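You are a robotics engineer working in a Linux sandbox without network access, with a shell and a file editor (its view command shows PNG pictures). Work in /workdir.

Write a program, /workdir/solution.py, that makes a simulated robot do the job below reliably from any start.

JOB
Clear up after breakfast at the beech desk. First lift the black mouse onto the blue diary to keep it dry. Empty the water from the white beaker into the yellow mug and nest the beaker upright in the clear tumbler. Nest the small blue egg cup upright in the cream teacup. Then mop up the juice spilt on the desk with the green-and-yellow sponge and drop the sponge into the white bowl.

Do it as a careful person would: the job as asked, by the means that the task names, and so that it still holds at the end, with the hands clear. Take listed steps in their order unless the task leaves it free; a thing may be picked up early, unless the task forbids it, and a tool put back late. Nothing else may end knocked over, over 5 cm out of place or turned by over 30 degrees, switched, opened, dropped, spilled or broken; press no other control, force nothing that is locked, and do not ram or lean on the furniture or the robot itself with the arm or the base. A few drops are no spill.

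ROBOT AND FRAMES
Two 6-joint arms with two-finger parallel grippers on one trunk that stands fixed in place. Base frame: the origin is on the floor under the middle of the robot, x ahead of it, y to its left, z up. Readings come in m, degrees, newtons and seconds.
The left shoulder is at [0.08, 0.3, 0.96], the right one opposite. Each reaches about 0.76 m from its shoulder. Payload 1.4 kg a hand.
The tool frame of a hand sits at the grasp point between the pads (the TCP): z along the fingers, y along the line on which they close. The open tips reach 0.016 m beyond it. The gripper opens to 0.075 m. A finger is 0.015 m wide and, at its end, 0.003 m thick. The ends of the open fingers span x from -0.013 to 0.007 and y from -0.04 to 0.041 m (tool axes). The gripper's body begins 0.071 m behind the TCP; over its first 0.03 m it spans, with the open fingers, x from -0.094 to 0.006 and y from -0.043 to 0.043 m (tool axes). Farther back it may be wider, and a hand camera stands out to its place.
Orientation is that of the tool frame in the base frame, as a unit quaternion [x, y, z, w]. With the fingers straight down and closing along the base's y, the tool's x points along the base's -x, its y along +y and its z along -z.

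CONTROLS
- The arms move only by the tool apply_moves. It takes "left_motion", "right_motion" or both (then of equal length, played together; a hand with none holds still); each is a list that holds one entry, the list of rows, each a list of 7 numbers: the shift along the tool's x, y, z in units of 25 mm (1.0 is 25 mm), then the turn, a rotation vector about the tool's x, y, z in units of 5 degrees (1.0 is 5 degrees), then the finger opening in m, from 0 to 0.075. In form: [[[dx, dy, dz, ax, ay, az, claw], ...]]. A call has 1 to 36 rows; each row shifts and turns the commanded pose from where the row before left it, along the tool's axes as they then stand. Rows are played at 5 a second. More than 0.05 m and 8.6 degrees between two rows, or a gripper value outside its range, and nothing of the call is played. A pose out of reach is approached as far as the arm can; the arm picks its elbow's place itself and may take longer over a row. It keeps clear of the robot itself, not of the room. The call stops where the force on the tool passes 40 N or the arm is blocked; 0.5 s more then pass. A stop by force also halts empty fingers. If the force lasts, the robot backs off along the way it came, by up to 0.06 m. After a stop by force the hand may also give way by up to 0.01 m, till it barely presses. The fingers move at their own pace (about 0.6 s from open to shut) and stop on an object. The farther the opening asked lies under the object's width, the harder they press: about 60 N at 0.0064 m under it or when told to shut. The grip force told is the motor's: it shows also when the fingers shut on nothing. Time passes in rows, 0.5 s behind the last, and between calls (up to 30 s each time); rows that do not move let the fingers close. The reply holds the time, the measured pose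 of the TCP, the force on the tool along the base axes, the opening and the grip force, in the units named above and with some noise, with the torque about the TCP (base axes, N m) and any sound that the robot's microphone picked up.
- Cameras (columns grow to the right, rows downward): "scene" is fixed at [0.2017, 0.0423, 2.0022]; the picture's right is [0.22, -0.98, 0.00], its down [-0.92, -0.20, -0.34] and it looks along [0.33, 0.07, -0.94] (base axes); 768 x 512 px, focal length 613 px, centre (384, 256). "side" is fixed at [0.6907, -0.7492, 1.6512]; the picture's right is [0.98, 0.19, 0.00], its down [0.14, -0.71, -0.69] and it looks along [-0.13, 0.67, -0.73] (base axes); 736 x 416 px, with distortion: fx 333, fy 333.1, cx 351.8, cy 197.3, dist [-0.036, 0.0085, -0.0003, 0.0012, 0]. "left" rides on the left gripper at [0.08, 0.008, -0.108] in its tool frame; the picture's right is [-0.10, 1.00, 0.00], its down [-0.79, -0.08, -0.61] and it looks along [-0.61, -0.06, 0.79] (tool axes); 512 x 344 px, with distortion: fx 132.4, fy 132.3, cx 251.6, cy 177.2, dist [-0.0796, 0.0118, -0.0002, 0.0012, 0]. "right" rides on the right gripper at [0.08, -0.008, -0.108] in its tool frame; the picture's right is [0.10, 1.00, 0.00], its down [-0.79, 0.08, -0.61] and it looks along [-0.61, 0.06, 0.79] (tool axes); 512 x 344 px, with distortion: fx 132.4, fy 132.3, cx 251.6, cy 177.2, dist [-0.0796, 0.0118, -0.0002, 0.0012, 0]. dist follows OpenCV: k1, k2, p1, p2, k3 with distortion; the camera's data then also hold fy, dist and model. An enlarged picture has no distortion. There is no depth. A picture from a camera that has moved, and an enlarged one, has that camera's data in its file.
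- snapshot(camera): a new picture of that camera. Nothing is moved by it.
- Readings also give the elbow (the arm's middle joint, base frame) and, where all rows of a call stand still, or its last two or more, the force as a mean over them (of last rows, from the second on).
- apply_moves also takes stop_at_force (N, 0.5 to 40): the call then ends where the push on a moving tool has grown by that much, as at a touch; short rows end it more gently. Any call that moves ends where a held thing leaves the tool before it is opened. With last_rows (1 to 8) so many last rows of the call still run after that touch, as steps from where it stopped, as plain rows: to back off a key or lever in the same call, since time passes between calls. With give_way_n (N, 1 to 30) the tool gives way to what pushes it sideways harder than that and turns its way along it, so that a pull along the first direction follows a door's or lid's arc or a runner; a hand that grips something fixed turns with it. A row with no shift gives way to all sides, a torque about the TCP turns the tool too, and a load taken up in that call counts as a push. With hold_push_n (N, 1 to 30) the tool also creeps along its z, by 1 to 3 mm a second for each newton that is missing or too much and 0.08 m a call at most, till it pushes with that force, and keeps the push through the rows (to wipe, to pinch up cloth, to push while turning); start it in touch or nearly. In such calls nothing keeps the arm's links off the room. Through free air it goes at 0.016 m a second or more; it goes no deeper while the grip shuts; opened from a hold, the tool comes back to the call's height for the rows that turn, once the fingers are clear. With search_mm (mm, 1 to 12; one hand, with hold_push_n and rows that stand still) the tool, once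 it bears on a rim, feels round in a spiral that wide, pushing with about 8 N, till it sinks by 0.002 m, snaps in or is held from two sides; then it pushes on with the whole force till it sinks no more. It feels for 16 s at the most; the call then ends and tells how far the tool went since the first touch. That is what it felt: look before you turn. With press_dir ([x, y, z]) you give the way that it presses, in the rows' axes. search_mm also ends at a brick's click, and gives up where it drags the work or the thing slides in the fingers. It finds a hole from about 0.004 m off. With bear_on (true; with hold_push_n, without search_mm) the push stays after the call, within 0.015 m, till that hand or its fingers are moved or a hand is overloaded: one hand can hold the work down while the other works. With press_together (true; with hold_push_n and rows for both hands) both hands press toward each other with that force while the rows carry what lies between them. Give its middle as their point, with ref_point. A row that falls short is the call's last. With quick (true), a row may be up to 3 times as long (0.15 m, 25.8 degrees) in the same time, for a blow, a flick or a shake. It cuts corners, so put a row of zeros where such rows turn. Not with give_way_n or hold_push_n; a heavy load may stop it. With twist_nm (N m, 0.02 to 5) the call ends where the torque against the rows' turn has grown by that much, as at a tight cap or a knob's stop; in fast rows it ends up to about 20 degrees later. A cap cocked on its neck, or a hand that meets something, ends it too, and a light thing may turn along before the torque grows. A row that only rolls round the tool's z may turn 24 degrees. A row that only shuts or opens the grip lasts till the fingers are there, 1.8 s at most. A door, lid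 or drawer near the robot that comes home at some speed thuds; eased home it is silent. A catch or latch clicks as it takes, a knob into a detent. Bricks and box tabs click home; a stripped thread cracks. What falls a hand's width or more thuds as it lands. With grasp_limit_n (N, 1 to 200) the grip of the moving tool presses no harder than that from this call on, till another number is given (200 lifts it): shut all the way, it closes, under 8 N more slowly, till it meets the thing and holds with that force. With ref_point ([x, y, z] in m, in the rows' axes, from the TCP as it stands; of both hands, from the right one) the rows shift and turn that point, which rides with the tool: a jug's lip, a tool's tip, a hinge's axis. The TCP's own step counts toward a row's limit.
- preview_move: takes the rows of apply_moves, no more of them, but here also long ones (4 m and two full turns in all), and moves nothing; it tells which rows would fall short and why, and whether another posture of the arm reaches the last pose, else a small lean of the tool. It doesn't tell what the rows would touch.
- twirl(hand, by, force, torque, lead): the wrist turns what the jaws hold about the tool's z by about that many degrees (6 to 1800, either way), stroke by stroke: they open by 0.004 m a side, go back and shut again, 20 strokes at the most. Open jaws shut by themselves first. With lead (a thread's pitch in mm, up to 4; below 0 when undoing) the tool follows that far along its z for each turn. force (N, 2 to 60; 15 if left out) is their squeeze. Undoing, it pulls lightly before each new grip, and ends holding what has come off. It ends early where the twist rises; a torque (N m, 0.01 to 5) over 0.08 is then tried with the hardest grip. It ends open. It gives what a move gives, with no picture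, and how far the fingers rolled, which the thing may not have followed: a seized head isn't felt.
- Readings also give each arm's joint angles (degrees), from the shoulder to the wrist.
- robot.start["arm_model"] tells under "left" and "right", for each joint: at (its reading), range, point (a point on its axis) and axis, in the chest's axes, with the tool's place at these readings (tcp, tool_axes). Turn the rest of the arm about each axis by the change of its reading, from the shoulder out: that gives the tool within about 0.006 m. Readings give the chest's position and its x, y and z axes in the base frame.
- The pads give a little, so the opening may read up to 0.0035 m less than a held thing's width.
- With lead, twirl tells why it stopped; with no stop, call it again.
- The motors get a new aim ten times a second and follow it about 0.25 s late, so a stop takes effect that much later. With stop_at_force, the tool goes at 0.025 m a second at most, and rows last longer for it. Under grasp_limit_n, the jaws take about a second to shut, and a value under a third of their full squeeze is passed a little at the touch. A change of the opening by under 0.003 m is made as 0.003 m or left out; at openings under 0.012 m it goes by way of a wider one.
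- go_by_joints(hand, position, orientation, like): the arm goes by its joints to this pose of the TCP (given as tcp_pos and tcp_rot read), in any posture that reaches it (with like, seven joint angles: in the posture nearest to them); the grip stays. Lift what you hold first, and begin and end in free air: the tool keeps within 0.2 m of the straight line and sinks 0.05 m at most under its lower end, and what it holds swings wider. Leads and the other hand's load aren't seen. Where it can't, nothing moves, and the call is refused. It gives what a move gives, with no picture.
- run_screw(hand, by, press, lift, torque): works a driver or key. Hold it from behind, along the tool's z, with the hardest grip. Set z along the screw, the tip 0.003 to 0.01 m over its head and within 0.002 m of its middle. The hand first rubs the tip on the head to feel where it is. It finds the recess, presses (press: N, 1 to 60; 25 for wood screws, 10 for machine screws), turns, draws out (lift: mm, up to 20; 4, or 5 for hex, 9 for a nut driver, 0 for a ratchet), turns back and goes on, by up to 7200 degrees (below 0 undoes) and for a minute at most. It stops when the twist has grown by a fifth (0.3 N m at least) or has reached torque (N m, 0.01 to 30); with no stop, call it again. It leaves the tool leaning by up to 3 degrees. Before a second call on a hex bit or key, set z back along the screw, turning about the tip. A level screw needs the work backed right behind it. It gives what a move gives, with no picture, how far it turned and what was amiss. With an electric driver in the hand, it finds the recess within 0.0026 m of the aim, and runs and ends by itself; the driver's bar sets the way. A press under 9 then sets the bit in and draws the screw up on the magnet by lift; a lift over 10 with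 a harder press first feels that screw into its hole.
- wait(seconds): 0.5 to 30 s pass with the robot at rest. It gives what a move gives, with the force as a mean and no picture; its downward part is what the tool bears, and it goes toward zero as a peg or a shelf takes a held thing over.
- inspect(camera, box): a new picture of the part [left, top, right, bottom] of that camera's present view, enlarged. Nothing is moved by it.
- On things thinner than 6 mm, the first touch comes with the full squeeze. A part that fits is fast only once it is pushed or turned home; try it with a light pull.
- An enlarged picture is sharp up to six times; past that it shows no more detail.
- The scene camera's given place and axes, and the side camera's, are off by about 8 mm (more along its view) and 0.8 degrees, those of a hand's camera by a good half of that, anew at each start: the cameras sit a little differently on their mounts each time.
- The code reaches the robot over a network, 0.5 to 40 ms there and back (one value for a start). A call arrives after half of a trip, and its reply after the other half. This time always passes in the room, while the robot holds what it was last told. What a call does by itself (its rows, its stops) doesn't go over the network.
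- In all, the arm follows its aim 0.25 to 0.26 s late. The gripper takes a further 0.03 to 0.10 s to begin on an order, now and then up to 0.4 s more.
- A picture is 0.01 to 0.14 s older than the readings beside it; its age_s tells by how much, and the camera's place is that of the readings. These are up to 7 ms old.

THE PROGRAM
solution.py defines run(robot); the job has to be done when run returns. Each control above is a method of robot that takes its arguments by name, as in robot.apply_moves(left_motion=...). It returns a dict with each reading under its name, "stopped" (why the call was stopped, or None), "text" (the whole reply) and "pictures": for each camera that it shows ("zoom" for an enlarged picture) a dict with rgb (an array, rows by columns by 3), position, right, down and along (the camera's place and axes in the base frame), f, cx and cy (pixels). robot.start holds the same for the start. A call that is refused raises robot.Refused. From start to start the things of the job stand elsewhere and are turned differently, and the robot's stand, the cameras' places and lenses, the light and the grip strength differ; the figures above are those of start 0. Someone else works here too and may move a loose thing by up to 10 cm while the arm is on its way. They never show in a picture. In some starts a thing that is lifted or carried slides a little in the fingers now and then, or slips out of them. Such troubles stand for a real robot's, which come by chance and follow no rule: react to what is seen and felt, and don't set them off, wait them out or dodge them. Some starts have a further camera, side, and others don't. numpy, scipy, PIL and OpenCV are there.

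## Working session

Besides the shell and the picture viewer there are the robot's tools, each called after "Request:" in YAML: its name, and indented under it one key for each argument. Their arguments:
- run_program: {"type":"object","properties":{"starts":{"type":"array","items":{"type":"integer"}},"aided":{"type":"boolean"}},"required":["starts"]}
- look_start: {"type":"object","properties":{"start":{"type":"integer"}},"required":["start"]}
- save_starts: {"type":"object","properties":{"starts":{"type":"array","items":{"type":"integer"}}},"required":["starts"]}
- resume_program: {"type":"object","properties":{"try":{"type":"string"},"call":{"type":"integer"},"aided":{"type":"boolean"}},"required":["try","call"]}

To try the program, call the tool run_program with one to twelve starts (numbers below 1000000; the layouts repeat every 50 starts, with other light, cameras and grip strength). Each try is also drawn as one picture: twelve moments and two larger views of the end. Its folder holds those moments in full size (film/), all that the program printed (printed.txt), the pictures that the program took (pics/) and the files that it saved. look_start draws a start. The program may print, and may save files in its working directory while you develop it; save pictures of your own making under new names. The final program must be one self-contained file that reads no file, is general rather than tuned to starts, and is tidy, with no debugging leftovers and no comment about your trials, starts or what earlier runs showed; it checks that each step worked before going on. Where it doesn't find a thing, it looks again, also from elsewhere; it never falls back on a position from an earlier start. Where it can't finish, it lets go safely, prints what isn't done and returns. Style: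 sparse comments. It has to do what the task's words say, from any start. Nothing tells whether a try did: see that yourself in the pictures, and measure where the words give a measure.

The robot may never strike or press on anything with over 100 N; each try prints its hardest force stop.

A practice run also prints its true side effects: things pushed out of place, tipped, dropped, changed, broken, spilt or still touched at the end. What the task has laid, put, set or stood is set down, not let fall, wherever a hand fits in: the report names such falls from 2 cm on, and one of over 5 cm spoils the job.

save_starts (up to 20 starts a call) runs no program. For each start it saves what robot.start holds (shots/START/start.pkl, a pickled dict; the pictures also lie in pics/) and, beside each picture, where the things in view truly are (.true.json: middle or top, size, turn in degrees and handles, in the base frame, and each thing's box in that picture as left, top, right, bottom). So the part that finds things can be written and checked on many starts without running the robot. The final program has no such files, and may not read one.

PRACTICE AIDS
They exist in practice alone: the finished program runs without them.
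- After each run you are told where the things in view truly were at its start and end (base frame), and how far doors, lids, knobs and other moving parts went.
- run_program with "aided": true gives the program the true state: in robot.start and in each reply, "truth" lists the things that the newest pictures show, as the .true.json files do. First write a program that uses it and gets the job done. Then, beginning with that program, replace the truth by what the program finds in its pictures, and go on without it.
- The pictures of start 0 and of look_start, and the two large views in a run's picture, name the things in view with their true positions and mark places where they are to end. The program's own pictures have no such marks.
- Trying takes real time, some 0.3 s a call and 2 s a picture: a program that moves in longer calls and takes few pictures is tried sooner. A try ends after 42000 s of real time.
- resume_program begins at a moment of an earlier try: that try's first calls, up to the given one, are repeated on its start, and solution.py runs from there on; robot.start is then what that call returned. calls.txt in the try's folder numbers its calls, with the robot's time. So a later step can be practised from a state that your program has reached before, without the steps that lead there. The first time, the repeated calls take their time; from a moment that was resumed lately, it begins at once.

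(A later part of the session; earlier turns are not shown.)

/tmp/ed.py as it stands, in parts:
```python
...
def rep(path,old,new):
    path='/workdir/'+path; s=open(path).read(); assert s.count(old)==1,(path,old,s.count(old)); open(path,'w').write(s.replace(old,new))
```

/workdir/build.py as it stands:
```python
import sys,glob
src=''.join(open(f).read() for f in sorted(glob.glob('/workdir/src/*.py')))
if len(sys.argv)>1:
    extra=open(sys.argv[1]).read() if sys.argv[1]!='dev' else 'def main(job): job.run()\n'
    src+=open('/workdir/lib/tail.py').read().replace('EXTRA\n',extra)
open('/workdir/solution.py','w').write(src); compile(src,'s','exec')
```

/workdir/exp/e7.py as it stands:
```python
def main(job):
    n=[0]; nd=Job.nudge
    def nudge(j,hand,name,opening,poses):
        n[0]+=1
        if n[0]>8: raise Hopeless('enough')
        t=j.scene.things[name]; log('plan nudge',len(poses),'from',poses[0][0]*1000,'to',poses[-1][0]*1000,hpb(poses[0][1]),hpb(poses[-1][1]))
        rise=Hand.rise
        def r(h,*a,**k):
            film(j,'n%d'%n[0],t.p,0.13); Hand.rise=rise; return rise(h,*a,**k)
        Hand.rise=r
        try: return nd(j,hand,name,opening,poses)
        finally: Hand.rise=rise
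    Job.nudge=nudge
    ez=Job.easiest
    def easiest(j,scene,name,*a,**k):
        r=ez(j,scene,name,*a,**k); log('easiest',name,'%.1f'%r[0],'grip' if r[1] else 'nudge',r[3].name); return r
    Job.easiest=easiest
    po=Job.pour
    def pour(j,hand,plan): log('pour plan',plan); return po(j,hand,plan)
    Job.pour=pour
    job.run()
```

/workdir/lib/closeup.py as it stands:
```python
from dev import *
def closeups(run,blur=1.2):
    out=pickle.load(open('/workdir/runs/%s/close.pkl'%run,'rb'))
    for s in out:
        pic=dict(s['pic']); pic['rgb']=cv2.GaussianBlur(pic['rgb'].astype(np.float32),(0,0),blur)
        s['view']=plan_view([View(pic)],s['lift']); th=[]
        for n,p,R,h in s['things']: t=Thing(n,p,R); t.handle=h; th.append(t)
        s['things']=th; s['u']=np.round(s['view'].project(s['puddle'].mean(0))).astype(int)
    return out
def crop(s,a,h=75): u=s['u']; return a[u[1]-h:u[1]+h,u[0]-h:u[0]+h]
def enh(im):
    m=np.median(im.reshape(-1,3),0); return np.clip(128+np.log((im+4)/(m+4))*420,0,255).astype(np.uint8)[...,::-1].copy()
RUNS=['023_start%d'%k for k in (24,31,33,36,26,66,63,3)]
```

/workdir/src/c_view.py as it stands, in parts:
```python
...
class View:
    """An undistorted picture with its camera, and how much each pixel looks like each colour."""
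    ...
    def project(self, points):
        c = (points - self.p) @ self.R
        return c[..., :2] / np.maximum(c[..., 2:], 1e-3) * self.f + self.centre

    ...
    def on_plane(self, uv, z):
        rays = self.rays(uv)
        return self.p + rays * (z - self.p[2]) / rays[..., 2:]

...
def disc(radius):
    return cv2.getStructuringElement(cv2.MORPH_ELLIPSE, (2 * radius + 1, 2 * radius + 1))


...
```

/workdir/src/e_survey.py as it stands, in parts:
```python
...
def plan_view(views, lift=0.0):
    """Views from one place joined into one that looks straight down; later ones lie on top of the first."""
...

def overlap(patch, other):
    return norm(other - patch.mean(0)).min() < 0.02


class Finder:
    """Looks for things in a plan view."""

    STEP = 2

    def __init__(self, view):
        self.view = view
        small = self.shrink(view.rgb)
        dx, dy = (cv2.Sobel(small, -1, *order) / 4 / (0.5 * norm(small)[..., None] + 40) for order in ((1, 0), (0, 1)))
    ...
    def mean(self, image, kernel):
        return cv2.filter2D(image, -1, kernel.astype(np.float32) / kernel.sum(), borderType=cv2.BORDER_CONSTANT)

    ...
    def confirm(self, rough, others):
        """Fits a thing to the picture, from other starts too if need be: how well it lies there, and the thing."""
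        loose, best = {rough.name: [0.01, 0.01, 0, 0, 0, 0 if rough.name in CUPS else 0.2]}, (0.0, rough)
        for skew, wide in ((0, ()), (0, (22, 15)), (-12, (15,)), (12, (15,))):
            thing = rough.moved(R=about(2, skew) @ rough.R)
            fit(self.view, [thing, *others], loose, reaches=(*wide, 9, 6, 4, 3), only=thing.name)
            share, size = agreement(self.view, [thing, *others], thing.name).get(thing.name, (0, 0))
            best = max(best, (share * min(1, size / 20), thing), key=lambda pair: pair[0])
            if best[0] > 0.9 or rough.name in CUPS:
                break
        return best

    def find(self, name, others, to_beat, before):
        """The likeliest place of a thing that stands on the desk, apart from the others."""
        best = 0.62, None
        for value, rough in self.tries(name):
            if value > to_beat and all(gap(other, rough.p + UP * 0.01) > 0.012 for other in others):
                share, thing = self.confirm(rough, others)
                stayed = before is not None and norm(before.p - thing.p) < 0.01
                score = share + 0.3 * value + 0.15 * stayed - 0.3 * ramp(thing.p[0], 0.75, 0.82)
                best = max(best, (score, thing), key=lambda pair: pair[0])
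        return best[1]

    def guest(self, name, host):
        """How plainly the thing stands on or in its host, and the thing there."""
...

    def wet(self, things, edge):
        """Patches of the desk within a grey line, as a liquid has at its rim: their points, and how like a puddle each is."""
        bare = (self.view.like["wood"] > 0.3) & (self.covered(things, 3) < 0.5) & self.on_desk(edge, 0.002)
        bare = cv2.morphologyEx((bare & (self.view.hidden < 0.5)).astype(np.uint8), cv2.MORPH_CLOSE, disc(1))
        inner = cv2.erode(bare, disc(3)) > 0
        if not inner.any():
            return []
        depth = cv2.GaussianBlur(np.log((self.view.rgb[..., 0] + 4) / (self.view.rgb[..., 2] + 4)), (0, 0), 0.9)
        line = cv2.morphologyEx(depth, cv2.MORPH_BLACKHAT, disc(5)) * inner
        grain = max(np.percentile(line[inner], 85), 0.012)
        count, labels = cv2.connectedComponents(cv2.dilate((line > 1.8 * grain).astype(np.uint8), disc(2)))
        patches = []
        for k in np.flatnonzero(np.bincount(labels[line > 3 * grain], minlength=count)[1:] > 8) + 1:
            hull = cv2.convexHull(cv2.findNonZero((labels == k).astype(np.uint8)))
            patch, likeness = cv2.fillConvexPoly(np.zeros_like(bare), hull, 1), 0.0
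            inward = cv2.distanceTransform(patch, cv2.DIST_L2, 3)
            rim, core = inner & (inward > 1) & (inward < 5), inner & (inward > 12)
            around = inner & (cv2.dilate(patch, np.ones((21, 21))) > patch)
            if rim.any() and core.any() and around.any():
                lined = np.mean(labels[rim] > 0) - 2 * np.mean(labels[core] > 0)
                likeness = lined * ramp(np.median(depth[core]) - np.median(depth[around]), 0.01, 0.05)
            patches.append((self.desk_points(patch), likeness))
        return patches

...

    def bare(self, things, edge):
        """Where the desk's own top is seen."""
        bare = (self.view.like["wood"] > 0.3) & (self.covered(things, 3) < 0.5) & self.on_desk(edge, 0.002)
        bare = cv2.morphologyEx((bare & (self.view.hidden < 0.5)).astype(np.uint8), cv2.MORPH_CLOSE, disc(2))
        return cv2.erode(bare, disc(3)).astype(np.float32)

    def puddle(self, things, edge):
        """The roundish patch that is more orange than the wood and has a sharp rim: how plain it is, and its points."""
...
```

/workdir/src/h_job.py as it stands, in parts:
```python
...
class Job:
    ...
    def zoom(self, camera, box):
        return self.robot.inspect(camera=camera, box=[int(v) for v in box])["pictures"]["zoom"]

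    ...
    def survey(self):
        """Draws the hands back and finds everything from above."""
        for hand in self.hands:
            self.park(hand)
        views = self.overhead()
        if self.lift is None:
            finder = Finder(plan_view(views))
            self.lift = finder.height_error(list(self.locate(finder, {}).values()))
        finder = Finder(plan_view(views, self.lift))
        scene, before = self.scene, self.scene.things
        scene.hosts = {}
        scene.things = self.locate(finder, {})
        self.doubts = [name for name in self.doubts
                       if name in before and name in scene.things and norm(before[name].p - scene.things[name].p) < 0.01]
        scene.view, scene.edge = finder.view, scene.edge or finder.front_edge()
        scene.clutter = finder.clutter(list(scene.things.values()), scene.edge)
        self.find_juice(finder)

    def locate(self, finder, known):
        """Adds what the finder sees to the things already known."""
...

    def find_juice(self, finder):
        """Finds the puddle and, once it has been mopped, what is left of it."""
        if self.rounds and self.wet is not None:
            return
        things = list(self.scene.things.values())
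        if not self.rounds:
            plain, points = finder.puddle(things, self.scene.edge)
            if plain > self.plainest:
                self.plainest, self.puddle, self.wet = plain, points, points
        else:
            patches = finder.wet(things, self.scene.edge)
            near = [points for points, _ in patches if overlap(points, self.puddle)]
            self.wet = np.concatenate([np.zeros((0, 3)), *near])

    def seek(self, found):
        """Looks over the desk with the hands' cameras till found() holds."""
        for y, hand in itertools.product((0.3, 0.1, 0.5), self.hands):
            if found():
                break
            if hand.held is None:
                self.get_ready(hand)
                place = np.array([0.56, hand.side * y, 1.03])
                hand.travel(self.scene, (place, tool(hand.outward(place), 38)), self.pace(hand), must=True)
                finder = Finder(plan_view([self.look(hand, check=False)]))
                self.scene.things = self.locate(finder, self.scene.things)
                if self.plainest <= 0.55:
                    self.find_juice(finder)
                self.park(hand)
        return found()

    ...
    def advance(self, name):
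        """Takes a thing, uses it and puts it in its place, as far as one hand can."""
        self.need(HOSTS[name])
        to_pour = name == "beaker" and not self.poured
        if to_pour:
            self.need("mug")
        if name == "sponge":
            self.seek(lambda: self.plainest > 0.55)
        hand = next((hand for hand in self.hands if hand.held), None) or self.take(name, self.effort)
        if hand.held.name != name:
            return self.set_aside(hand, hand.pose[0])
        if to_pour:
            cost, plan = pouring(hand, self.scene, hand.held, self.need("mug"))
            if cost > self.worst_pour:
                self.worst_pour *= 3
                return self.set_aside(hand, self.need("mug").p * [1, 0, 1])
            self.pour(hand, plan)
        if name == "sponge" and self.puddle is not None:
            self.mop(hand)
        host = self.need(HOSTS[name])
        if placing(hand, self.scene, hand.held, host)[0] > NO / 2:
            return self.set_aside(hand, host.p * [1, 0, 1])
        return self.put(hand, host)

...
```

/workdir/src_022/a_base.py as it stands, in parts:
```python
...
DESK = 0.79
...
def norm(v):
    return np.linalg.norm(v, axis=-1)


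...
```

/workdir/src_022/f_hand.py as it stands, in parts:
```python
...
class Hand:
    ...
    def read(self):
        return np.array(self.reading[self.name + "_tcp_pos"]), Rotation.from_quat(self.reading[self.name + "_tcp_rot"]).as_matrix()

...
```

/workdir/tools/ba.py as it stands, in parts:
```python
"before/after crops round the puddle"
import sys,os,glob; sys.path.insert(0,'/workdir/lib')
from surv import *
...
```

```bash
cd /workdir; export OMP_NUM_THREADS=1; cat > /tmp/p.py <<'E'
import sys; sys.path.insert(0,'/workdir/lib')
from ed import *
s=open('src/e_survey.py').read()
a=s.index('    def wet(self, things, edge):'); b=s.index('    def bare(self')
s=s[:a]+s[b:]
a=s.index('def overlap('); b=s.index('class Finder:')
s=s[:a]+s[b:]
s=s.replace('''        return best


class Scene:''','''        return best

    def wet(self, things, edge):
        """Points of the desk by thin lines that are grey or cross the wood's grain, as a liquid's rim does."""
        bare, stroke = self.bare(things, edge), np.ones((1, 7), np.uint8)
        light = cv2.GaussianBlur(np.log(self.view.raw[..., 1] + 4), (3, 0), 0.5, sigmaY=1.1)
        cues = (cv2.morphologyEx(light, cv2.MORPH_CLOSE, stroke) - cv2.morphologyEx(light, cv2.MORPH_OPEN, stroke),
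                cv2.morphologyEx(cv2.GaussianBlur(self.view.tint, (0, 0), 0.7), cv2.MORPH_BLACKHAT, disc(5)))
        plain = sum(cue * bare / max(np.percentile(cue[bare > 0], 80), 0.009) for cue in cues)
        rims = cv2.dilate((cv2.GaussianBlur(plain, (0, 0), 1) > 4.7).astype(np.uint8), disc(4))
        return self.view.on_plane(3 * np.argwhere(rims[::3, ::3])[:, ::-1], DESK)


class Scene:''')
open('src/e_survey.py','w').write(s)
s=open('src/h_job.py').read()
a=s.index('    def find_juice(self'); b=s.index('    def seek(self')
s=s[:a]+'''    def find_puddle(self, finder):
        plain, points = finder.puddle(list(self.scene.things.values()), self.scene.edge)
        if plain > self.plainest and not self.rounds:
            self.plainest, self.puddle, self.wet = plain, points, points

    def left_over(self, whole):
        """What a much enlarged overhead picture shows to be left of the puddle."""
        middle = self.puddle.mean(0)
        corner = np.clip(whole.project(middle) - whole.size / 12, 0, whole.size * 5 / 6)
        view = View(self.zoom("scene", np.r_[corner, corner + whole.size / 6]))
        view.raw = cv2.GaussianBlur(view.raw, (0, 0), 1.2)
        wet = Finder(plan_view([view], self.lift)).wet(list(self.scene.things.values()), self.scene.edge)
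        return wet[norm(wet - middle) < norm(self.puddle - middle).max() + 0.025]

'''+s[b:]
open('src/h_job.py','w').write(s)
rep('src/h_job.py','''        self.find_juice(finder)

''','''        self.find_puddle(finder)
        if self.rounds and self.wet is None:
            self.wet = self.left_over(views[0])

''')
rep('src/h_job.py','''                if self.plainest <= 0.55:
                    self.find_juice(finder)''','''                if not self.puddle_found():
                    self.find_puddle(finder)''')
rep('src/h_job.py','self.seek(lambda: self.plainest > 0.55)','self.seek(self.puddle_found)')
rep('src/h_job.py','''    def left_over(self''','''    def puddle_found(self):
        return self.plainest > 0.55 or self.rounds > 0

    def left_over(self''')
E
python3 /tmp/p.py; python3 - <<'E'
import sys,time; sys.path.insert(0,'/workdir/lib')
from closeup import *
for r in RUNS:
    o=[]
    for s in closeups(r):
        t=time.process_time(); w=Finder(s['view']).wet(s['things'],s['edge']); m=s['puddle'].mean(0); o.append((len(w),int((norm(w-m)<norm(s['puddle']-m).max()+.025).sum())))
    print(r,o,'%.2f'%(time.process_time()-t))
E
cat src/f_hand.py
```

```text
023_start24 [(426, 426), (323, 323), (150, 150), (0, 0), (0, 0)] 0.24
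023_start31 [(420, 420), (342, 342), (154, 154), (0, 0), (0, 0)] 0.21
023_start33 [(317, 317), (240, 240), (246, 246), (74, 74), (62, 62)] 0.22
023_start36 [(420, 420), (312, 312), (146, 146), (0, 0), (0, 0)] 0.23
023_start26 [(276, 276), (59, 59), (130, 130), (0, 0), (0, 0)] 0.22
023_start66 [(321, 321), (142, 142), (70, 70), (0, 0), (0, 0)] 0.23
023_start63 [(348, 348), (253, 253), (135, 135), (0, 0), (0, 0)] 0.23
023_start3 [(411, 411), (274, 274), (179, 179), (0, 0), (0, 0)] 0.21


# ---------------------------------------------------------------- moving a hand

PLAY = np.array([0.24, 0.72, 0.38, 0.3, 0.28, 0.22])
STRETCH_RATE = 0.5
WIDE_BOX, FINGER_BOX = [60, 0, 450, 262], [165, 130, 345, 250]


class Offsets:
    """Kalman filter of how far the hands truly lie from their readings, in the overhead picture's frame.

    The state holds that frame's own shift, turn and stretch, and for each arm the joints' offsets,
    their sag, the tool's offset and a rest that holds only near the last look.
    """

    FRAME = [0.015, 0.015, 0.001, 0.012, 0.003, 0.003, 0.002]
    JOINTS = [0.5, 1.4, 1.6, 2.0, 1.2, 1.4]
    SAG = [1.5, 1.5, 0.4]
    TOOL = [0.0015] * 3 + [0.006] * 3
    REST = [0.002] * 3 + [0.01] * 3

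    def __init__(self):
        spreads = np.array(self.FRAME + 2 * (self.JOINTS + self.SAG + self.TOOL + self.REST))
        self.mean, self.cov = 0 * spreads, np.diag(spreads ** 2)
        self.last = {}

    def block(self, hand):
        first = 7 if hand.name == "left" else 28
        return np.r_[:7, first:first + 21]

    def features(self, hand, q):
        p, R, places, axes = hand.chain.forward(q)
        joints = np.radians(np.concatenate([np.cross(axes, p[..., None, :] - places), axes], -1)).swapaxes(-1, -2)
        H = np.zeros(joints.shape[:-1] + (28,))
        x, y = p[..., 0] - 0.6, p[..., 1]
        H[..., :3, :3] = np.eye(3)
        H[..., 0, 3], H[..., 1, 3], H[..., 5, 3] = -y, x, 1
        H[..., 0, 4], H[..., 1, 5], H[..., 0, 6], H[..., 1, 6] = x, y, y, x
        H[..., 7:13] = joints
        load = np.stack([norm((places[..., 4, :] - hand.chain.base)[..., :2]) - 0.45] * 2 + [norm(R[..., :2, 2]) - 0.6], -1)
        H[..., 13:16] = joints[..., 1:4] * load[..., None, :]
        H[..., :3, 16:19] = H[..., 3:, 19:22] = R
        H[..., 22:] = np.eye(6)
        return H

    def at(self, hand, q):
        return self.features(hand, q) @ self.mean[self.block(hand)]

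    def fade(self, hand, q):
        """Forgets the rest as the arm goes elsewhere. Returns the covariance of the offset there."""
        block = self.block(hand)
        keep, rest = 0.8 * np.exp(-norm(q - self.last.get(hand.name, q)) / 25), block[-6:]
        self.last[hand.name] = q
        self.mean[rest] *= keep
        self.cov[rest] *= keep
        self.cov[:, rest] *= keep
        self.cov[rest, rest] += (1 - keep ** 2) * np.square(self.REST)
        H = self.features(hand, q)
        return H @ self.cov[np.ix_(block, block)] @ H.T

    def learn(self, hand, q, change, left):
        block, H = self.block(hand), self.features(hand, q)
        before = H @ self.cov[np.ix_(block, block)] @ H.T
        gain = self.cov[:, block] @ H.T @ np.linalg.inv(before)
        self.mean += gain @ change
        self.cov += gain @ (left - before) @ gain.T


def between(a, b, t):
    """Poses on the straight way from a to b."""
    t = np.asarray(t)[..., None]
    return a[0] + t * (b[0] - a[0]), a[1] @ turn(t * turn_of(a[1].T @ b[1]))


def way_length(a, b):
    """Length of the way between two poses, a turn counted by the arc of the hand's edge."""
    return float(max(norm(b[0] - a[0]), 0.3 * norm(turn_of(a[1].T @ b[1]))))


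def surface_points(name):
    if name in PROFILES:
        profile = [point for part in PROFILES[name] for point in part]
        radii, heights = np.array(sorted(profile, key=lambda point: point[1])).T
        z = np.linspace(0, heights.max(), 7)
        return lathe(zip(np.interp(z, heights, radii), z), 12)
    piece = PIECES[name][0]
    return piece[np.linspace(0, len(piece) - 1, 67).astype(int)]


class Hand:
    """One arm. Its poses are true ones, as far as the looks have shown, not the motors' readings.

    aim holds the commanded joints, rest where friction leaves them, and bias what the readings show beyond that.
    """

    def __init__(self, robot, name, offsets):
        self.robot, self.name, self.offsets = robot, name, offsets
        self.side = 1 if name == "left" else -1
        self.chain = Chain(robot.start, name)
        self.reading = robot.start
        self.opening = min(self.width, OPEN)
        self.mount = self.held = self.held_width = None
        self.restart()

    def restart(self):
        self.aim = self.rest = self.q
        self.bias, self.gain = np.zeros(6), 1.0

    @property
    def width(self):
        return float(self.reading[self.name + "_width"])

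    @property
    def read(self):
        return np.array(self.reading[self.name + "_tcp_pos"]), Rotation.from_quat(self.reading[self.name + "_tcp_rot"]).as_matrix()

    @property
    def q(self):
        return self.chain.inverse(*self.read)[0]

    @property
    def pose(self):
        (p, R), offset = self.read, self.offsets.at(self, self.q)
        return p + offset[:3], turn(offset[3:]) @ R

    def carried(self, pose=None):
        p, R = pose or self.pose
        return self.held.moved(p + R @ self.held.p, R @ self.held.R)

    def carried_at(self, pose):
        thing = self.carried(pose)
        return thing.p, thing.R

    def outward(self, p):
        return bearing(p - self.chain.base)

    def joints(self, p, R, bias=0.0):
        """Joints that bring the hand to true poses, and the degrees they have to spare."""
        shape = np.broadcast_shapes(p.shape[:-1], R.shape[:-2])
        p, R = np.broadcast_to(p, shape + (3,)).reshape(-1, 3), np.broadcast_to(R, shape + (3, 3)).reshape(-1, 3, 3).copy()
        q, spare = self.chain.inverse(p, R)
        near = spare > -12
        for _ in range(2 if near.any() else 0):
            offset = self.offsets.at(self, q[near]) + bias
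            q[near], spare[near] = self.chain.inverse(p[near] - offset[:, :3], turn(-offset[:, 3:]) @ R[near])
        return q.reshape(shape + (6,)), spare.reshape(shape)

    def room(self, scene, p, R, width, held=None, touch=(), hollow=()):
        """For each pose, how far the fingers, the rest of the hand and its load keep from everything.

        The fingers may touch what is named in touch.
        """
        balls, fingers = hand_points(width, self.side)
        points = p[:, None] + balls[:, :3] @ R.swapaxes(1, 2)
        ends = np.minimum(scene.gaps(points[:, :fingers], touch, hollow), 2 * scene.desk_gaps(points[:, :fingers]))
        body = np.minimum(scene.gaps(points[:, fingers:], (), hollow), scene.desk_gaps(points[:, fingers:]))
        rooms = [(ends - balls[:fingers, 3]).min(1), (body - balls[fingers:, 3]).min(1), np.ones(len(p))]
        if held:
            load = p[:, None] + (surface_points(held.name) @ held.R.T + held.p) @ R.swapaxes(1, 2)
            rooms[2] = np.minimum(scene.gaps(load, touch, hollow), scene.desk_gaps(load)).min(1)
        return np.array(rooms)

    def strain(self, scene, p, R, width, held=None, touch=(), hollow=(), wanted=(0.012, 0.025, 0.012)):
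        """The cost of poses: it grows as room or reach gets scarce, and is huge where there is none."""
        shape = np.broadcast_shapes(p.shape[:-1], R.shape[:-2])
        p, R = np.broadcast_to(p, shape + (3,)).reshape(-1, 3), np.broadcast_to(R, shape + (3, 3)).reshape(-1, 3, 3)
        spare = self.joints(p, R)[1]
        cost = np.where(spare < 0, NO * (1 - spare), 4 * ramp(spare, 7, 0) ** 2)
        ok = spare >= 0
        if ok.any():
            rooms = self.room(scene, p[ok], R[ok], width, held, touch, hollow)
            lack = np.maximum(1 - rooms / np.array(wanted)[:, None], 0)
            cost[ok] += np.sum(np.where(lack > 1, NO * lack, 8 * lack ** 3), 0)
        return cost.reshape(shape)

    def play(self, aims, **options):
        """Commands these joints, one row for each."""
        places, axes = self.chain.forward(np.array([self.aim, *aims]))[:2]
        rows = []
        for a, b in zip(zip(places, axes), zip(places[1:], axes[1:])):
            rotation = turn_of(a[1].T @ b[1])
            count = int(max(norm(b[0] - a[0]) / 0.049, np.degrees(norm(rotation)) / 8.5)) + 1
            for R in between(a, b, np.arange(count) / count)[1]:
                rows.append([*((b[0] - a[0]) @ R / 0.025 / count), *(np.degrees(rotation) / 5 / count), self.opening])
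        for first in range(0, len(rows), 36):
            motion = {self.name + "_motion": [np.array(rows[first:first + 36]).tolist()]}
            self.reading = self.robot.apply_moves(**motion, **options)
            if self.reading["stopped"] or "out of reach" in self.reading["text"]:
                self.restart()
                if "left the tool" in (self.reading["stopped"] or ""):
                    self.held = None
                raise Trouble("the %s hand was stopped: %s" % (self.name, self.reading["stopped"] or "out of reach"))
        for self.aim in aims:
            self.rest = np.clip(self.rest, self.aim - PLAY, self.aim + PLAY)
        if self.held and self.width < 0.55 * self.held_width:
            raise Trouble("the %s has slipped out" % self.held.name)

    def way(self, poses, speed):
        """Joints, one set for each row, along the poses. It starts and ends gently, and is slow near full stretch."""
        (p, R), offset = self.chain.forward(self.rest)[:2], self.offsets.at(self, self.rest) + self.bias
        poses = [(p + offset[:3], turn(offset[3:]) @ R), *poses]
        legs = [between(a, b, np.arange(1, 21) / 20) for a, b in zip(poses, poses[1:])]
        q = self.joints(*(np.concatenate(part) for part in zip(*legs)), self.bias)[0]
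        q = np.r_[[self.rest], np.clip(q, self.chain.low + PLAY, self.chain.high - PLAY)]
        seconds = np.repeat([way_length(a, b) / 20 / speed for a, b in zip(poses, poses[1:])], 20)
        stretch = 1 / np.sin(np.radians(q[:, 2] / 2))
        clock = np.r_[0, np.cumsum(np.maximum(seconds, np.abs(np.diff(stretch)) / STRETCH_RATE) + 1e-6)] / 0.2
        ease = min(clock[-1], 3)
        count = max(int(np.ceil(clock[-1] + ease)), 3)
        pace = np.minimum(np.minimum(np.arange(1, count + 1), np.arange(count, 0, -1)), ease + 1)
        return np.stack([np.interp(np.cumsum(pace) / pace.sum() * clock[-1], clock, joint) for joint in q.T], 1)

    def move(self, *poses, speed=0.15, pressing=False):
        """Goes through the poses, with the joints' play taken up ahead."""
        lead, before, aims = self.aim - self.rest, self.rest, []
        for q in self.way(poses, speed):
            lead = np.clip(lead + np.clip(8 * (q - before), -PLAY, PLAY), -PLAY, PLAY)
            aims.append(q + lead)
            before = q
        self.play(aims)
        if not pressing:
            (p, R), (read_p, read_R) = self.chain.forward(self.rest)[:2], self.read
            news = np.r_[read_p - p, turn_of(read_R @ R.T)] - self.bias
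            self.bias = self.bias + news * (0.8 if norm(news[:3]) > 0.009 else self.gain)
            self.gain = max(self.gain / (1 + self.gain), 0.35)

    def rise(self, height, speed=0.1):
        p, R = self.pose
        self.move((p + UP * height, R), speed=speed)

    def grip(self, opening, **options):
        """Moves the fingers, with the joints eased so that the hand does not creep meanwhile."""
        self.play([(self.aim + self.rest) / 2, self.rest])
        self.opening, self.gain = float(np.clip(opening, 0, OPEN)), 0.6
        self.play([self.rest] * 2, **options)

    def lowest(self, R, held):
        """How far the hand and its load reach below the TCP."""
        balls = hand_points(OPEN, self.side)[0]
        points = np.r_[balls[:, :3], surface_points(held.name) @ held.R.T + held.p] if held else balls[:, :3]
        return float(np.max(-points @ R[2]))

    def route(self, scene, start, goal, width, held=None, margin=0.02):
        """The cheapest of several ways over the things between two poses, and its cost."""
        best = None
        over_all = DESK + 0.115 + max(self.lowest(start[1], held), self.lowest(goal[1], held))
        for height in (0, *(DESK + np.arange(0.08, 0.27, 0.02))):
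            for back in (0, 0.04, 0.09):
                if 0 < height < min(start[0][2], goal[0][2]):
                    continue
                corners = [(p + UP * max(height - p[2], 0) - back * level(self.outward(p)), R) for p, R in (start, goal)]
                poses = [start, *corners, goal]
                lengths = [way_length(a, b) for a, b in zip(poses, poses[1:])]
                cost = 8 * sum(lengths) + 25 * lengths[1] * ramp(over_all - min(p[2] for p, _ in corners), 0, 0.06)
                if best and cost > best[1]:
                    continue
                legs = [between(a, b, (np.arange(n) + 0.5) / n) for a, b, n in
                        zip(poses, poses[1:], (int(length / 0.02) + 1 for length in lengths)) if way_length(a, b) > 1e-4]
                if legs:
                    p, R = (np.concatenate(part) for part in zip(*legs))
                    cost += 0.4 * self.strain(scene, p, R, width, held, wanted=(margin, margin + 0.01, margin)).sum()
                if not best or cost < best[1]:
                    best = poses[1:], cost
        return best

    def free_route(self, scene, goal, must=False):
        poses, cost = self.route(scene, self.pose, goal, self.width, self.held)
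        if cost > NO and not must:
            raise Trouble("no free way for the %s hand" % self.name)
        return poses

    def travel(self, scene, goal, speed, must=False):
        self.move(*self.free_route(scene, goal, must), speed=speed)
```

```bash
cd /workdir; python3 build.py exp/e7.py; cat tools/brief.sh; ls runs/022_start133/pics | tail -8; cat runs/022_start133/pics/$(ls runs/022_start133/pics | grep json | tail -1) | head -c 700
```

```text
for r in "$@"; do echo "--- $r"; awk '/==|!!|SOUND|Error|Traceback/{sub(/^ +/,""); printf "%s; ", substr($0,1,70)} /grip . 0.0/{printf "w%s; ",$6} / survey/{match($0,/wet [A-Za-z0-9]+ missing \[[^]]*\]/); s=substr($0,RSTART,RLENGTH); sub(/ missing \[\]/,"",s); printf "[%s %s]\n",$2,s}' $r/log.txt | sed 's/== //g; s/survey/s/'; done
214_zoom.json
214_zoom.png
215_zoom.json
215_zoom.png
216_zoom.json
216_zoom.png
217_zoom.json
217_zoom.png
{"position": [0.7359, 0.3446, 2.0089], "right": [-0.5808, 0.8141, 0.0], "down": [0.7835, 0.559, -0.2715], "along": [-0.221, -0.1577, -0.9624], "f": 1760.5, "cx": -324.3, "cy": -216.2, "age_s": 0.03}
```

Request:
run_program:
  starts: [133,55,59,62,35,86,37,38]
  aided: true

```text
start 133: the program ran to its end; ended at 236 s after 183 calls; force stops 0; side effects: none; picture: runs/024_start133/film.png
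truly, at the start (base frame, m): computer mouse middle [0.64, -0.31, 0.81], turned -90.0 degrees; diary middle [0.525, -0.437, 0.8], turned 2.0 degrees; tape water cup middle [0.621, 0.114, 0.835], turned 98.0 degrees; mug middle [0.51, -0.022, 0.837], turned -17.0 degrees; tumbler middle [0.519, 0.118, 0.836], turned -22.0 degrees; egg cup middle [0.483, -0.273, 0.821], turned -102.0 degrees; teacup middle [0.632, -0.192, 0.821], turned -77.0 degrees; sponge middle [0.686, 0.287, 0.806]; cereal bowl middle [0.601, 0.582, 0.824], turned 89.0 degrees; audio lead middle [0.726, -0.351, 0.792]; keyboard minus key middle [0.751, -0.183, 0.82], slid to -0.0 (shut 0.0, open 0.002); keyboard plus key middle [0.751, -0.143, 0.82], slid to -0.0 (shut 0.0, open 0.002); keyboard right key middle [0.779, -0.183, 0.82], slid to -0.0 (shut 0.0, open 0.002); keyboard key y middle [0.768, 0.166, 0.817], slid to -0.0 (shut 0.0, open 0.002); keyboard key x middle [0.768, 0.146, 0.817], slid to -0.0 (shut 0.0, open 0.002); keyboard left key middle [0.779, -0.143, 0.82], slid to -0.0 (shut 0.0, open 0.002)
truly, at the end (base frame, m): computer mouse middle [0.534, -0.436, 0.83], turned -90.0 degrees; diary middle [0.525, -0.437, 0.8], turned 1.0 degrees; tape water cup middle [0.522, 0.117, 0.847], turned 109.0 degrees; mug middle [0.51, -0.022, 0.837], turned -17.0 degrees; tumbler middle [0.519, 0.118, 0.836], turned -22.0 degrees; egg cup middle [0.629, -0.18, 0.828], turned -95.0 degrees; teacup middle [0.632, -0.192, 0.821], turned -77.0 degrees; sponge middle [0.602, 0.584, 0.831]; cereal bowl middle [0.601, 0.582, 0.824], turned 89.0 degrees
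truly, parts that move: keyboard minus key slides from 0 (shut) to 2 (open) mm: -0 at the start, -0 to -0 on the way, -0 at the end; keyboard plus key slides from 0 (shut) to 2 (open) mm: -0 at the start, -0 to -0 on the way, -0 at the end; keyboard right key slides from 0 (shut) to 2 (open) mm: -0 at the start, -0 to -0 on the way, -0 at the end; keyboard key y slides from 0 (shut) to 2 (open) mm: -0 at the start, -0 to -0 on the way, -0 at the end; keyboard key x slides from 0 (shut) to 2 (open) mm: -0 at the start, -0 to -0 on the way, -0 at the end; keyboard left key slides from 0 (shut) to 2 (open) mm: -0 at the start, -0 to -0 on the way, -0 at the end; keyboard down key slides from 0 (shut) to 2 (open) mm: -0 at the start, -0 to -0 on the way, -0 at the end; keyboard up key slides from 0 (shut) to 2 (open) mm: -0 at the start, -0 to -0 on the way, -0 at the end
All done.
sim 235 real 2862

start 55: the program ran to its end; ended at 229 s after 179 calls; force stops 0; side effects: none; picture: runs/024_start55/film.png
truly, at the start (base frame, m): computer mouse middle [0.641, -0.241, 0.81], turned 104.0 degrees; diary middle [0.525, -0.387, 0.8], turned 2.0 degrees; tape water cup middle [0.662, 0.197, 0.835], turned 115.0 degrees; mug middle [0.557, 0.037, 0.837], turned 26.0 degrees; tumbler middle [0.51, 0.187, 0.836], turned -104.0 degrees; egg cup middle [0.484, -0.203, 0.821], turned -83.0 degrees; teacup middle [0.598, -0.112, 0.821], turned 92.0 degrees; sponge middle [0.649, 0.361, 0.806]; cereal bowl middle [0.554, 0.546, 0.824], turned -114.0 degrees; audio lead middle [0.726, -0.301, 0.792]; keyboard key y middle [0.768, 0.216, 0.817], slid to -0.0 (shut 0.0, open 0.002); keyboard space key middle [0.743, 0.132, 0.818], slid to -0.0 (shut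 0.0, open 0.002); keyboard key x middle [0.768, 0.196, 0.817], slid to -0.0 (shut 0.0, open 0.002); keyboard key c middle [0.768, 0.177, 0.818], slid to -0.0 (shut 0.0, open 0.002); keyboard minus key middle [0.751, -0.133, 0.82], slid to -0.0 (shut 0.0, open 0.002); keyboard key v middle [0.768, 0.157, 0.818], slid to -0.0 (shut 0.0, open 0.002)
truly, at the end (base frame, m): computer mouse middle [0.539, -0.388, 0.83], turned 89.0 degrees; diary middle [0.525, -0.387, 0.8], turned 7.0 degrees; tape water cup middle [0.512, 0.189, 0.847], turned 115.0 degrees; mug middle [0.557, 0.037, 0.837], turned 26.0 degrees; tumbler middle [0.51, 0.187, 0.836], turned -104.0 degrees; egg cup middle [0.598, -0.124, 0.828], turned -79.0 degrees; teacup middle [0.598, -0.112, 0.821], turned 91.0 degrees; sponge middle [0.554, 0.548, 0.83]; cereal bowl middle [0.554, 0.546, 0.824], turned -114.0 degrees
truly, parts that move: keyboard key y slides from 0 (shut) to 2 (open) mm: -0 at the start, -0 to -0 on the way, -0 at the end; keyboard space key slides from 0 (shut) to 2 (open) mm: -0 at the start, -0 to -0 on the way, -0 at the end; keyboard key x slides from 0 (shut) to 2 (open) mm: -0 at the start, -0 to -0 on the way, -0 at the end; keyboard key c slides from 0 (shut) to 2 (open) mm: -0 at the start, -0 to -0 on the way, -0 at the end; keyboard minus key slides from 0 (shut) to 2 (open) mm: -0 at the start, -0 to -0 on the way, -0 at the end; keyboard key v slides from 0 (shut) to 2 (open) mm: -0 at the start, -0 to -0 on the way, -0 at the end; keyboard plus key slides from 0 (shut) to 2 (open) mm: -0 at the start, -0 to -0 on the way, -0 at the end; keyboard right key slides from 0 (shut) to 2 (open) mm: -0 at the start, -0 to -0 on the way, -0 at the end
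All done.
sim 228 real 2825

start 59: the program ran to its end; ended at 251 s after 201 calls; force stops 0; side effects: none; picture: runs/024_start59/film.png
truly, at the start (base frame, m): computer mouse middle [0.63, -0.404, 0.81], turned 173.0 degrees; diary middle [0.525, -0.537, 0.8], turned 2.0 degrees; tape water cup middle [0.665, -0.049, 0.835], turned -93.0 degrees; mug middle [0.55, -0.07, 0.837], turned 34.0 degrees; tumbler middle [0.52, 0.076, 0.836], turned -170.0 degrees; egg cup middle [0.512, -0.393, 0.821], turned -168.0 degrees; teacup middle [0.545, -0.254, 0.821], turned -156.0 degrees; sponge middle [0.676, 0.224, 0.806]; cereal bowl middle [0.641, 0.468, 0.824], turned -94.0 degrees; amplifier middle [0.634, 0.54, 0.696], turned -90.0 degrees; memory stick dock middle [0.76, 0.43, 0.802], turned -90.0 degrees; desk pedestal first drawer middle [0.619, 0.522, 0.579], slid to 0.0 (shut 0.0, open 0.296); keyboard key y middle [0.768, 0.066, 0.817], slid to -0.0 (shut 0.0, open 0.002)
truly, at the end (base frame, m): computer mouse middle [0.539, -0.54, 0.83], turned 90.0 degrees; diary middle [0.525, -0.537, 0.8], turned 11.0 degrees; tape water cup middle [0.522, 0.074, 0.847], turned -94.0 degrees; mug middle [0.55, -0.07, 0.837], turned 34.0 degrees; tumbler middle [0.52, 0.076, 0.836], turned -170.0 degrees; egg cup middle [0.556, -0.249, 0.828], turned -153.0 degrees; teacup middle [0.545, -0.254, 0.821], turned -156.0 degrees; sponge middle [0.643, 0.468, 0.83]; cereal bowl middle [0.641, 0.468, 0.824], turned -93.0 degrees
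truly, parts that move: desk pedestal first drawer slides from 0 (shut) to 296 (open) mm: 0 at the start, 0 to 0 on the way, 0 at the end; keyboard key y slides from 0 (shut) to 2 (open) mm: -0 at the start, -0 to -0 on the way, -0 at the end; keyboard key x slides from 0 (shut) to 2 (open) mm: -0 at the start, -0 to -0 on the way, -0 at the end; keyboard key a slides from 0 (shut) to 2 (open) mm: -0 at the start, -0 to -0 on the way, -0 at the end; keyboard key c slides from 0 (shut) to 2 (open) mm: -0 at the start, -0 to -0 on the way, -0 at the end; keyboard key s slides from 0 (shut) to 2 (open) mm: -0 at the start, -0 to -0 on the way, -0 at the end; keyboard minus key slides from 0 (shut) to 2 (open) mm: -0 at the start, -0 to -0 on the way, -0 at the end; keyboard plus key slides from 0 (shut) to 2 (open) mm: -0 at the start, -0 to -0 on the way, -0 at the end
All done.
sim 251 real 2914

start 62: the program ran to its end; ended at 280 s after 238 calls; force stops 0; side effects: none; picture: runs/024_start62/film.png
truly, at the start (base frame, m): computer mouse middle [0.64, -0.36, 0.81], turned -90.0 degrees; diary middle [0.525, -0.487, 0.8], turned 2.0 degrees; tape water cup middle [0.577, 0.058, 0.835], turned 0.0 degrees; mug middle [0.514, -0.052, 0.837], turned -142.0 degrees; tumbler middle [0.57, 0.16, 0.836], turned -90.0 degrees; egg cup middle [0.533, -0.33, 0.821], turned 17.0 degrees; teacup middle [0.634, -0.209, 0.821], turned -112.0 degrees; sponge middle [0.676, 0.231, 0.806]; cereal bowl middle [0.535, 0.494, 0.824], turned -17.0 degrees; memory stick dock middle [0.76, 0.48, 0.802], turned -90.0 degrees; keyboard key y middle [0.768, 0.116, 0.817], slid to -0.0 (shut 0.0, open 0.002); amplifier middle [0.634, 0.59, 0.696], turned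 -90.0 degrees; keyboard key x middle [0.768, 0.096, 0.817], slid to -0.0 (shut 0.0, open 0.002); audio lead middle [0.726, -0.401, 0.792]; keyboard key a middle [0.791, 0.123, 0.817], slid to -0.0 (shut 0.0, open 0.002); keyboard key c middle [0.768, 0.077, 0.818], slid to -0.0 (shut 0.0, open 0.002)
truly, at the end (base frame, m): computer mouse middle [0.539, -0.486, 0.83], turned -92.0 degrees; diary middle [0.525, -0.487, 0.8], turned 3.0 degrees; tape water cup middle [0.572, 0.16, 0.847], turned 69.0 degrees; mug middle [0.514, -0.052, 0.837], turned -142.0 degrees; tumbler middle [0.57, 0.16, 0.836], turned -90.0 degrees; egg cup middle [0.639, -0.198, 0.828], turned 39.0 degrees; teacup middle [0.635, -0.209, 0.821], turned -112.0 degrees; sponge middle [0.537, 0.493, 0.83]; cereal bowl middle [0.535, 0.494, 0.824], turned -17.0 degrees; audio lead middle [0.726, -0.401, 0.792]
truly, parts that move: keyboard key y slides from 0 (shut) to 2 (open) mm: -0 at the start, -0 to -0 on the way, -0 at the end; keyboard key x slides from 0 (shut) to 2 (open) mm: -0 at the start, -0 to -0 on the way, -0 at the end; keyboard key a slides from 0 (shut) to 2 (open) mm: -0 at the start, -0 to -0 on the way, -0 at the end; keyboard key c slides from 0 (shut) to 2 (open) mm: -0 at the start, -0 to -0 on the way, -0 at the end; keyboard key s slides from 0 (shut) to 2 (open) mm: -0 at the start, -0 to -0 on the way, -0 at the end; keyboard space key slides from 0 (shut) to 2 (open) mm: -0 at the start, -0 to -0 on the way, -0 at the end; keyboard key v slides from 0 (shut) to 2 (open) mm: -0 at the start, -0 to -0 on the way, -0 at the end; keyboard minus key slides from 0 (shut) to 2 (open) mm: -0 at the start, -0 to -0 on the way, -0 at the end
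All done.
sim 279 real 3437

start 35: the program ran to its end; ended at 301 s after 205 calls; force stops 0; side effects: none; picture: runs/024_start35/film.png
truly, at the start (base frame, m): computer mouse middle [0.644, -0.241, 0.81], turned 11.0 degrees; diary middle [0.525, -0.387, 0.8], turned 2.0 degrees; tape water cup middle [0.596, 0.051, 0.835], turned 102.0 degrees; mug middle [0.5, 0.057, 0.837], turned 84.0 degrees; tumbler middle [0.625, 0.188, 0.836], turned 6.0 degrees; egg cup middle [0.492, -0.111, 0.821], turned 107.0 degrees; teacup middle [0.616, -0.095, 0.821], turned 143.0 degrees; sponge middle [0.648, 0.444, 0.806]; cereal bowl middle [0.64, 0.603, 0.824], turned 178.0 degrees; audio lead middle [0.726, -0.301, 0.792]; keyboard key y middle [0.768, 0.216, 0.817], slid to -0.0 (shut 0.0, open 0.002); keyboard space key middle [0.743, 0.132, 0.818], slid to -0.0 (shut 0.0, open 0.002); keyboard key x middle [0.768, 0.196, 0.817], slid to -0.0 (shut 0.0, open 0.002); keyboard key c middle [0.768, 0.177, 0.818], slid to -0.0 (shut 0.0, open 0.002); keyboard minus key middle [0.751, -0.133, 0.82], slid to -0.0 (shut 0.0, open 0.002); keyboard key v middle [0.768, 0.157, 0.818], slid to -0.0 (shut 0.0, open 0.002)
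truly, at the end (base frame, m): computer mouse middle [0.538, -0.388, 0.83], turned 93.0 degrees; diary middle [0.525, -0.387, 0.8], turned 6.0 degrees; tape water cup middle [0.627, 0.189, 0.847], turned 117.0 degrees; mug middle [0.538, 0.145, 0.837], turned 85.0 degrees; tumbler middle [0.625, 0.188, 0.836], turned 6.0 degrees; egg cup middle [0.626, -0.102, 0.828], turned 100.0 degrees; teacup middle [0.616, -0.095, 0.821], turned 143.0 degrees; sponge middle [0.641, 0.604, 0.83]; cereal bowl middle [0.64, 0.603, 0.824], turned 178.0 degrees; audio lead middle [0.726, -0.301, 0.792]
truly, parts that move: keyboard key y slides from 0 (shut) to 2 (open) mm: -0 at the start, -0 to -0 on the way, -0 at the end; keyboard space key slides from 0 (shut) to 2 (open) mm: -0 at the start, -0 to -0 on the way, -0 at the end; keyboard key x slides from 0 (shut) to 2 (open) mm: -0 at the start, -0 to -0 on the way, -0 at the end; keyboard key c slides from 0 (shut) to 2 (open) mm: -0 at the start, -0 to -0 on the way, -0 at the end; keyboard minus key slides from 0 (shut) to 2 (open) mm: -0 at the start, -0 to -0 on the way, -0 at the end; keyboard key v slides from 0 (shut) to 2 (open) mm: -0 at the start, -0 to -0 on the way, -0 at the end; keyboard plus key slides from 0 (shut) to 2 (open) mm: -0 at the start, -0 to -0 on the way, -0 at the end; keyboard right key slides from 0 (shut) to 2 (open) mm: -0 at the start, -0 to -0 on the way, -0 at the end
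All done.
sim 301 real 3275

start 86: the program ran to its end; ended at 224 s after 177 calls; force stops 0; side effects: none; picture: runs/024_start86/film.png
truly, at the start (base frame, m): computer mouse middle [0.602, -0.376, 0.81], turned -91.0 degrees; diary middle [0.525, -0.487, 0.8], turned 2.0 degrees; tape water cup middle [0.669, 0.074, 0.835], turned -1.0 degrees; mug middle [0.517, -0.053, 0.837], turned 69.0 degrees; tumbler middle [0.544, 0.092, 0.836], turned -144.0 degrees; egg cup middle [0.496, -0.331, 0.821], turned -81.0 degrees; teacup middle [0.567, -0.213, 0.821], turned -142.0 degrees; sponge middle [0.689, 0.254, 0.806]; cereal bowl middle [0.595, 0.445, 0.824], turned -1.0 degrees; memory stick dock middle [0.76, 0.48, 0.802], turned -90.0 degrees; keyboard key y middle [0.768, 0.116, 0.817], slid to -0.0 (shut 0.0, open 0.002); amplifier middle [0.634, 0.59, 0.696], turned -90.0 degrees; keyboard key x middle [0.768, 0.096, 0.817], slid to -0.0 (shut 0.0, open 0.002); keyboard key a middle [0.791, 0.123, 0.817], slid to -0.0 (shut 0.0, open 0.002); keyboard key c middle [0.768, 0.077, 0.818], slid to -0.0 (shut 0.0, open 0.002); keyboard space key middle [0.743, 0.032, 0.818], slid to -0.0 (shut 0.0, open 0.002)
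truly, at the end (base frame, m): computer mouse middle [0.532, -0.487, 0.83], turned -90.0 degrees; diary middle [0.525, -0.487, 0.8], turned 4.0 degrees; tape water cup middle [0.544, 0.095, 0.847], turned 7.0 degrees; mug middle [0.517, -0.053, 0.837], turned 69.0 degrees; tumbler middle [0.544, 0.092, 0.836], turned -144.0 degrees; egg cup middle [0.576, -0.207, 0.828], turned -67.0 degrees; teacup middle [0.567, -0.214, 0.821], turned -142.0 degrees; sponge middle [0.597, 0.446, 0.83]; cereal bowl middle [0.595, 0.445, 0.824], turned -1.0 degrees
truly, parts that move: keyboard key y slides from 0 (shut) to 2 (open) mm: -0 at the start, -0 to -0 on the way, -0 at the end; keyboard key x slides from 0 (shut) to 2 (open) mm: -0 at the start, -0 to -0 on the way, -0 at the end; keyboard key a slides from 0 (shut) to 2 (open) mm: -0 at the start, -0 to -0 on the way, -0 at the end; keyboard key c slides from 0 (shut) to 2 (open) mm: -0 at the start, -0 to -0 on the way, -0 at the end; keyboard space key slides from 0 (shut) to 2 (open) mm: -0 at the start, -0 to -0 on the way, -0 at the end; keyboard key s slides from 0 (shut) to 2 (open) mm: -0 at the start, -0 to -0 on the way, -0 at the end; keyboard key v slides from 0 (shut) to 2 (open) mm: -0 at the start, -0 to -0 on the way, -0 at the end; keyboard minus key slides from 0 (shut) to 2 (open) mm: -0 at the start, -0 to -0 on the way, -0 at the end
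All done.
sim 223 real 2748

start 37: the program ran to its end; ended at 293 s after 232 calls; force stops 0; side effects: none; picture: runs/024_start37/film.png
truly, at the start (base frame, m): computer mouse middle [0.652, -0.292, 0.81], turned -176.0 degrees; diary middle [0.525, -0.437, 0.8], turned 2.0 degrees; tape water cup middle [0.661, 0.064, 0.835], turned -87.0 degrees; mug middle [0.553, 0.079, 0.837], turned -113.0 degrees; tumbler middle [0.551, 0.206, 0.836], turned -7.0 degrees; egg cup middle [0.503, -0.277, 0.821], turned 100.0 degrees; teacup middle [0.506, -0.153, 0.821], turned -67.0 degrees; sponge middle [0.709, 0.302, 0.806]; cereal bowl middle [0.573, 0.593, 0.824], turned -78.0 degrees; audio lead middle [0.726, -0.351, 0.792]; keyboard minus key middle [0.751, -0.183, 0.82], slid to -0.0 (shut 0.0, open 0.002); keyboard plus key middle [0.751, -0.143, 0.82], slid to -0.0 (shut 0.0, open 0.002); keyboard key y middle [0.768, 0.166, 0.817], slid to -0.0 (shut 0.0, open 0.002); keyboard right key middle [0.779, -0.183, 0.82], slid to -0.0 (shut 0.0, open 0.002); keyboard key x middle [0.768, 0.146, 0.817], slid to -0.0 (shut 0.0, open 0.002); keyboard left key middle [0.779, -0.143, 0.82], slid to -0.0 (shut 0.0, open 0.002)
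truly, at the end (base frame, m): computer mouse middle [0.535, -0.437, 0.83], turned 90.0 degrees; diary middle [0.525, -0.437, 0.8], turned 3.0 degrees; tape water cup middle [0.553, 0.209, 0.847], turned -98.0 degrees; mug middle [0.553, 0.079, 0.837], turned -113.0 degrees; tumbler middle [0.551, 0.206, 0.836], turned -7.0 degrees; egg cup middle [0.501, -0.141, 0.828], turned 114.0 degrees; teacup middle [0.506, -0.153, 0.821], turned -67.0 degrees; sponge middle [0.574, 0.592, 0.83]; cereal bowl middle [0.573, 0.593, 0.824], turned -78.0 degrees
truly, parts that move: keyboard minus key slides from 0 (shut) to 2 (open) mm: -0 at the start, -0 to -0 on the way, -0 at the end; keyboard plus key slides from 0 (shut) to 2 (open) mm: -0 at the start, -0 to -0 on the way, -0 at the end; keyboard key y slides from 0 (shut) to 2 (open) mm: -0 at the start, -0 to -0 on the way, -0 at the end; keyboard right key slides from 0 (shut) to 2 (open) mm: -0 at the start, -0 to -0 on the way, -0 at the end; keyboard key x slides from 0 (shut) to 2 (open) mm: -0 at the start, -0 to -0 on the way, -0 at the end; keyboard left key slides from 0 (shut) to 2 (open) mm: -0 at the start, -0 to -0 on the way, -0 at the end; keyboard down key slides from 0 (shut) to 2 (open) mm: -0 at the start, -0 to -0 on the way, -0 at the end; keyboard up key slides from 0 (shut) to 2 (open) mm: -0 at the start, -0 to -0 on the way, -0 at the end
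All done.
sim 292 real 3566

start 38: the program ran to its end; ended at 228 s after 175 calls; force stops 0; side effects: none; picture: runs/024_start38/film.png
truly, at the start (base frame, m): computer mouse middle [0.528, -0.287, 0.81], turned -122.0 degrees; diary middle [0.525, -0.437, 0.8], turned 2.0 degrees; tape water cup middle [0.618, 0.102, 0.835], turned -89.0 degrees; mug middle [0.523, 0.013, 0.837], turned 101.0 degrees; tumbler middle [0.508, 0.173, 0.836], turned 46.0 degrees; egg cup middle [0.487, -0.138, 0.821], turned -80.0 degrees; teacup middle [0.656, -0.152, 0.821], turned 88.0 degrees; sponge middle [0.659, 0.372, 0.806]; cereal bowl middle [0.619, 0.579, 0.824], turned -160.0 degrees; keyboard key y middle [0.768, 0.166, 0.817], slid to -0.0 (shut 0.0, open 0.002); keyboard key x middle [0.768, 0.146, 0.817], slid to -0.0 (shut 0.0, open 0.002); audio lead middle [0.726, -0.351, 0.792]; keyboard space key middle [0.743, 0.082, 0.818], slid to -0.0 (shut 0.0, open 0.002); keyboard key c middle [0.768, 0.127, 0.818], slid to -0.0 (shut 0.0, open 0.002); keyboard key a middle [0.791, 0.173, 0.817], slid to -0.0 (shut 0.0, open 0.002); keyboard key v middle [0.768, 0.107, 0.818], slid to -0.0 (shut 0.0, open 0.002)
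truly, at the end (base frame, m): computer mouse middle [0.535, -0.438, 0.83], turned -91.0 degrees; diary middle [0.525, -0.437, 0.8], turned 5.0 degrees; tape water cup middle [0.511, 0.175, 0.847], turned -103.0 degrees; mug middle [0.523, 0.013, 0.837], turned 101.0 degrees; tumbler middle [0.508, 0.173, 0.836], turned 46.0 degrees; egg cup middle [0.656, -0.164, 0.828], turned -90.0 degrees; teacup middle [0.656, -0.152, 0.821], turned 88.0 degrees; sponge middle [0.621, 0.582, 0.831]; cereal bowl middle [0.619, 0.579, 0.824], turned -160.0 degrees
truly, parts that move: keyboard key y slides from 0 (shut) to 2 (open) mm: -0 at the start, -0 to -0 on the way, -0 at the end; keyboard key x slides from 0 (shut) to 2 (open) mm: -0 at the start, -0 to -0 on the way, -0 at the end; keyboard space key slides from 0 (shut) to 2 (open) mm: -0 at the start, -0 to -0 on the way, -0 at the end; keyboard key c slides from 0 (shut) to 2 (open) mm: -0 at the start, -0 to -0 on the way, -0 at the end; keyboard key a slides from 0 (shut) to 2 (open) mm: -0 at the start, -0 to -0 on the way, -0 at the end; keyboard key v slides from 0 (shut) to 2 (open) mm: -0 at the start, -0 to -0 on the way, -0 at the end; keyboard key s slides from 0 (shut) to 2 (open) mm: -0 at the start, -0 to -0 on the way, -0 at the end; keyboard minus key slides from 0 (shut) to 2 (open) mm: -0 at the start, -0 to -0 on the way, -0 at the end
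All done.
sim 228 real 2688
```

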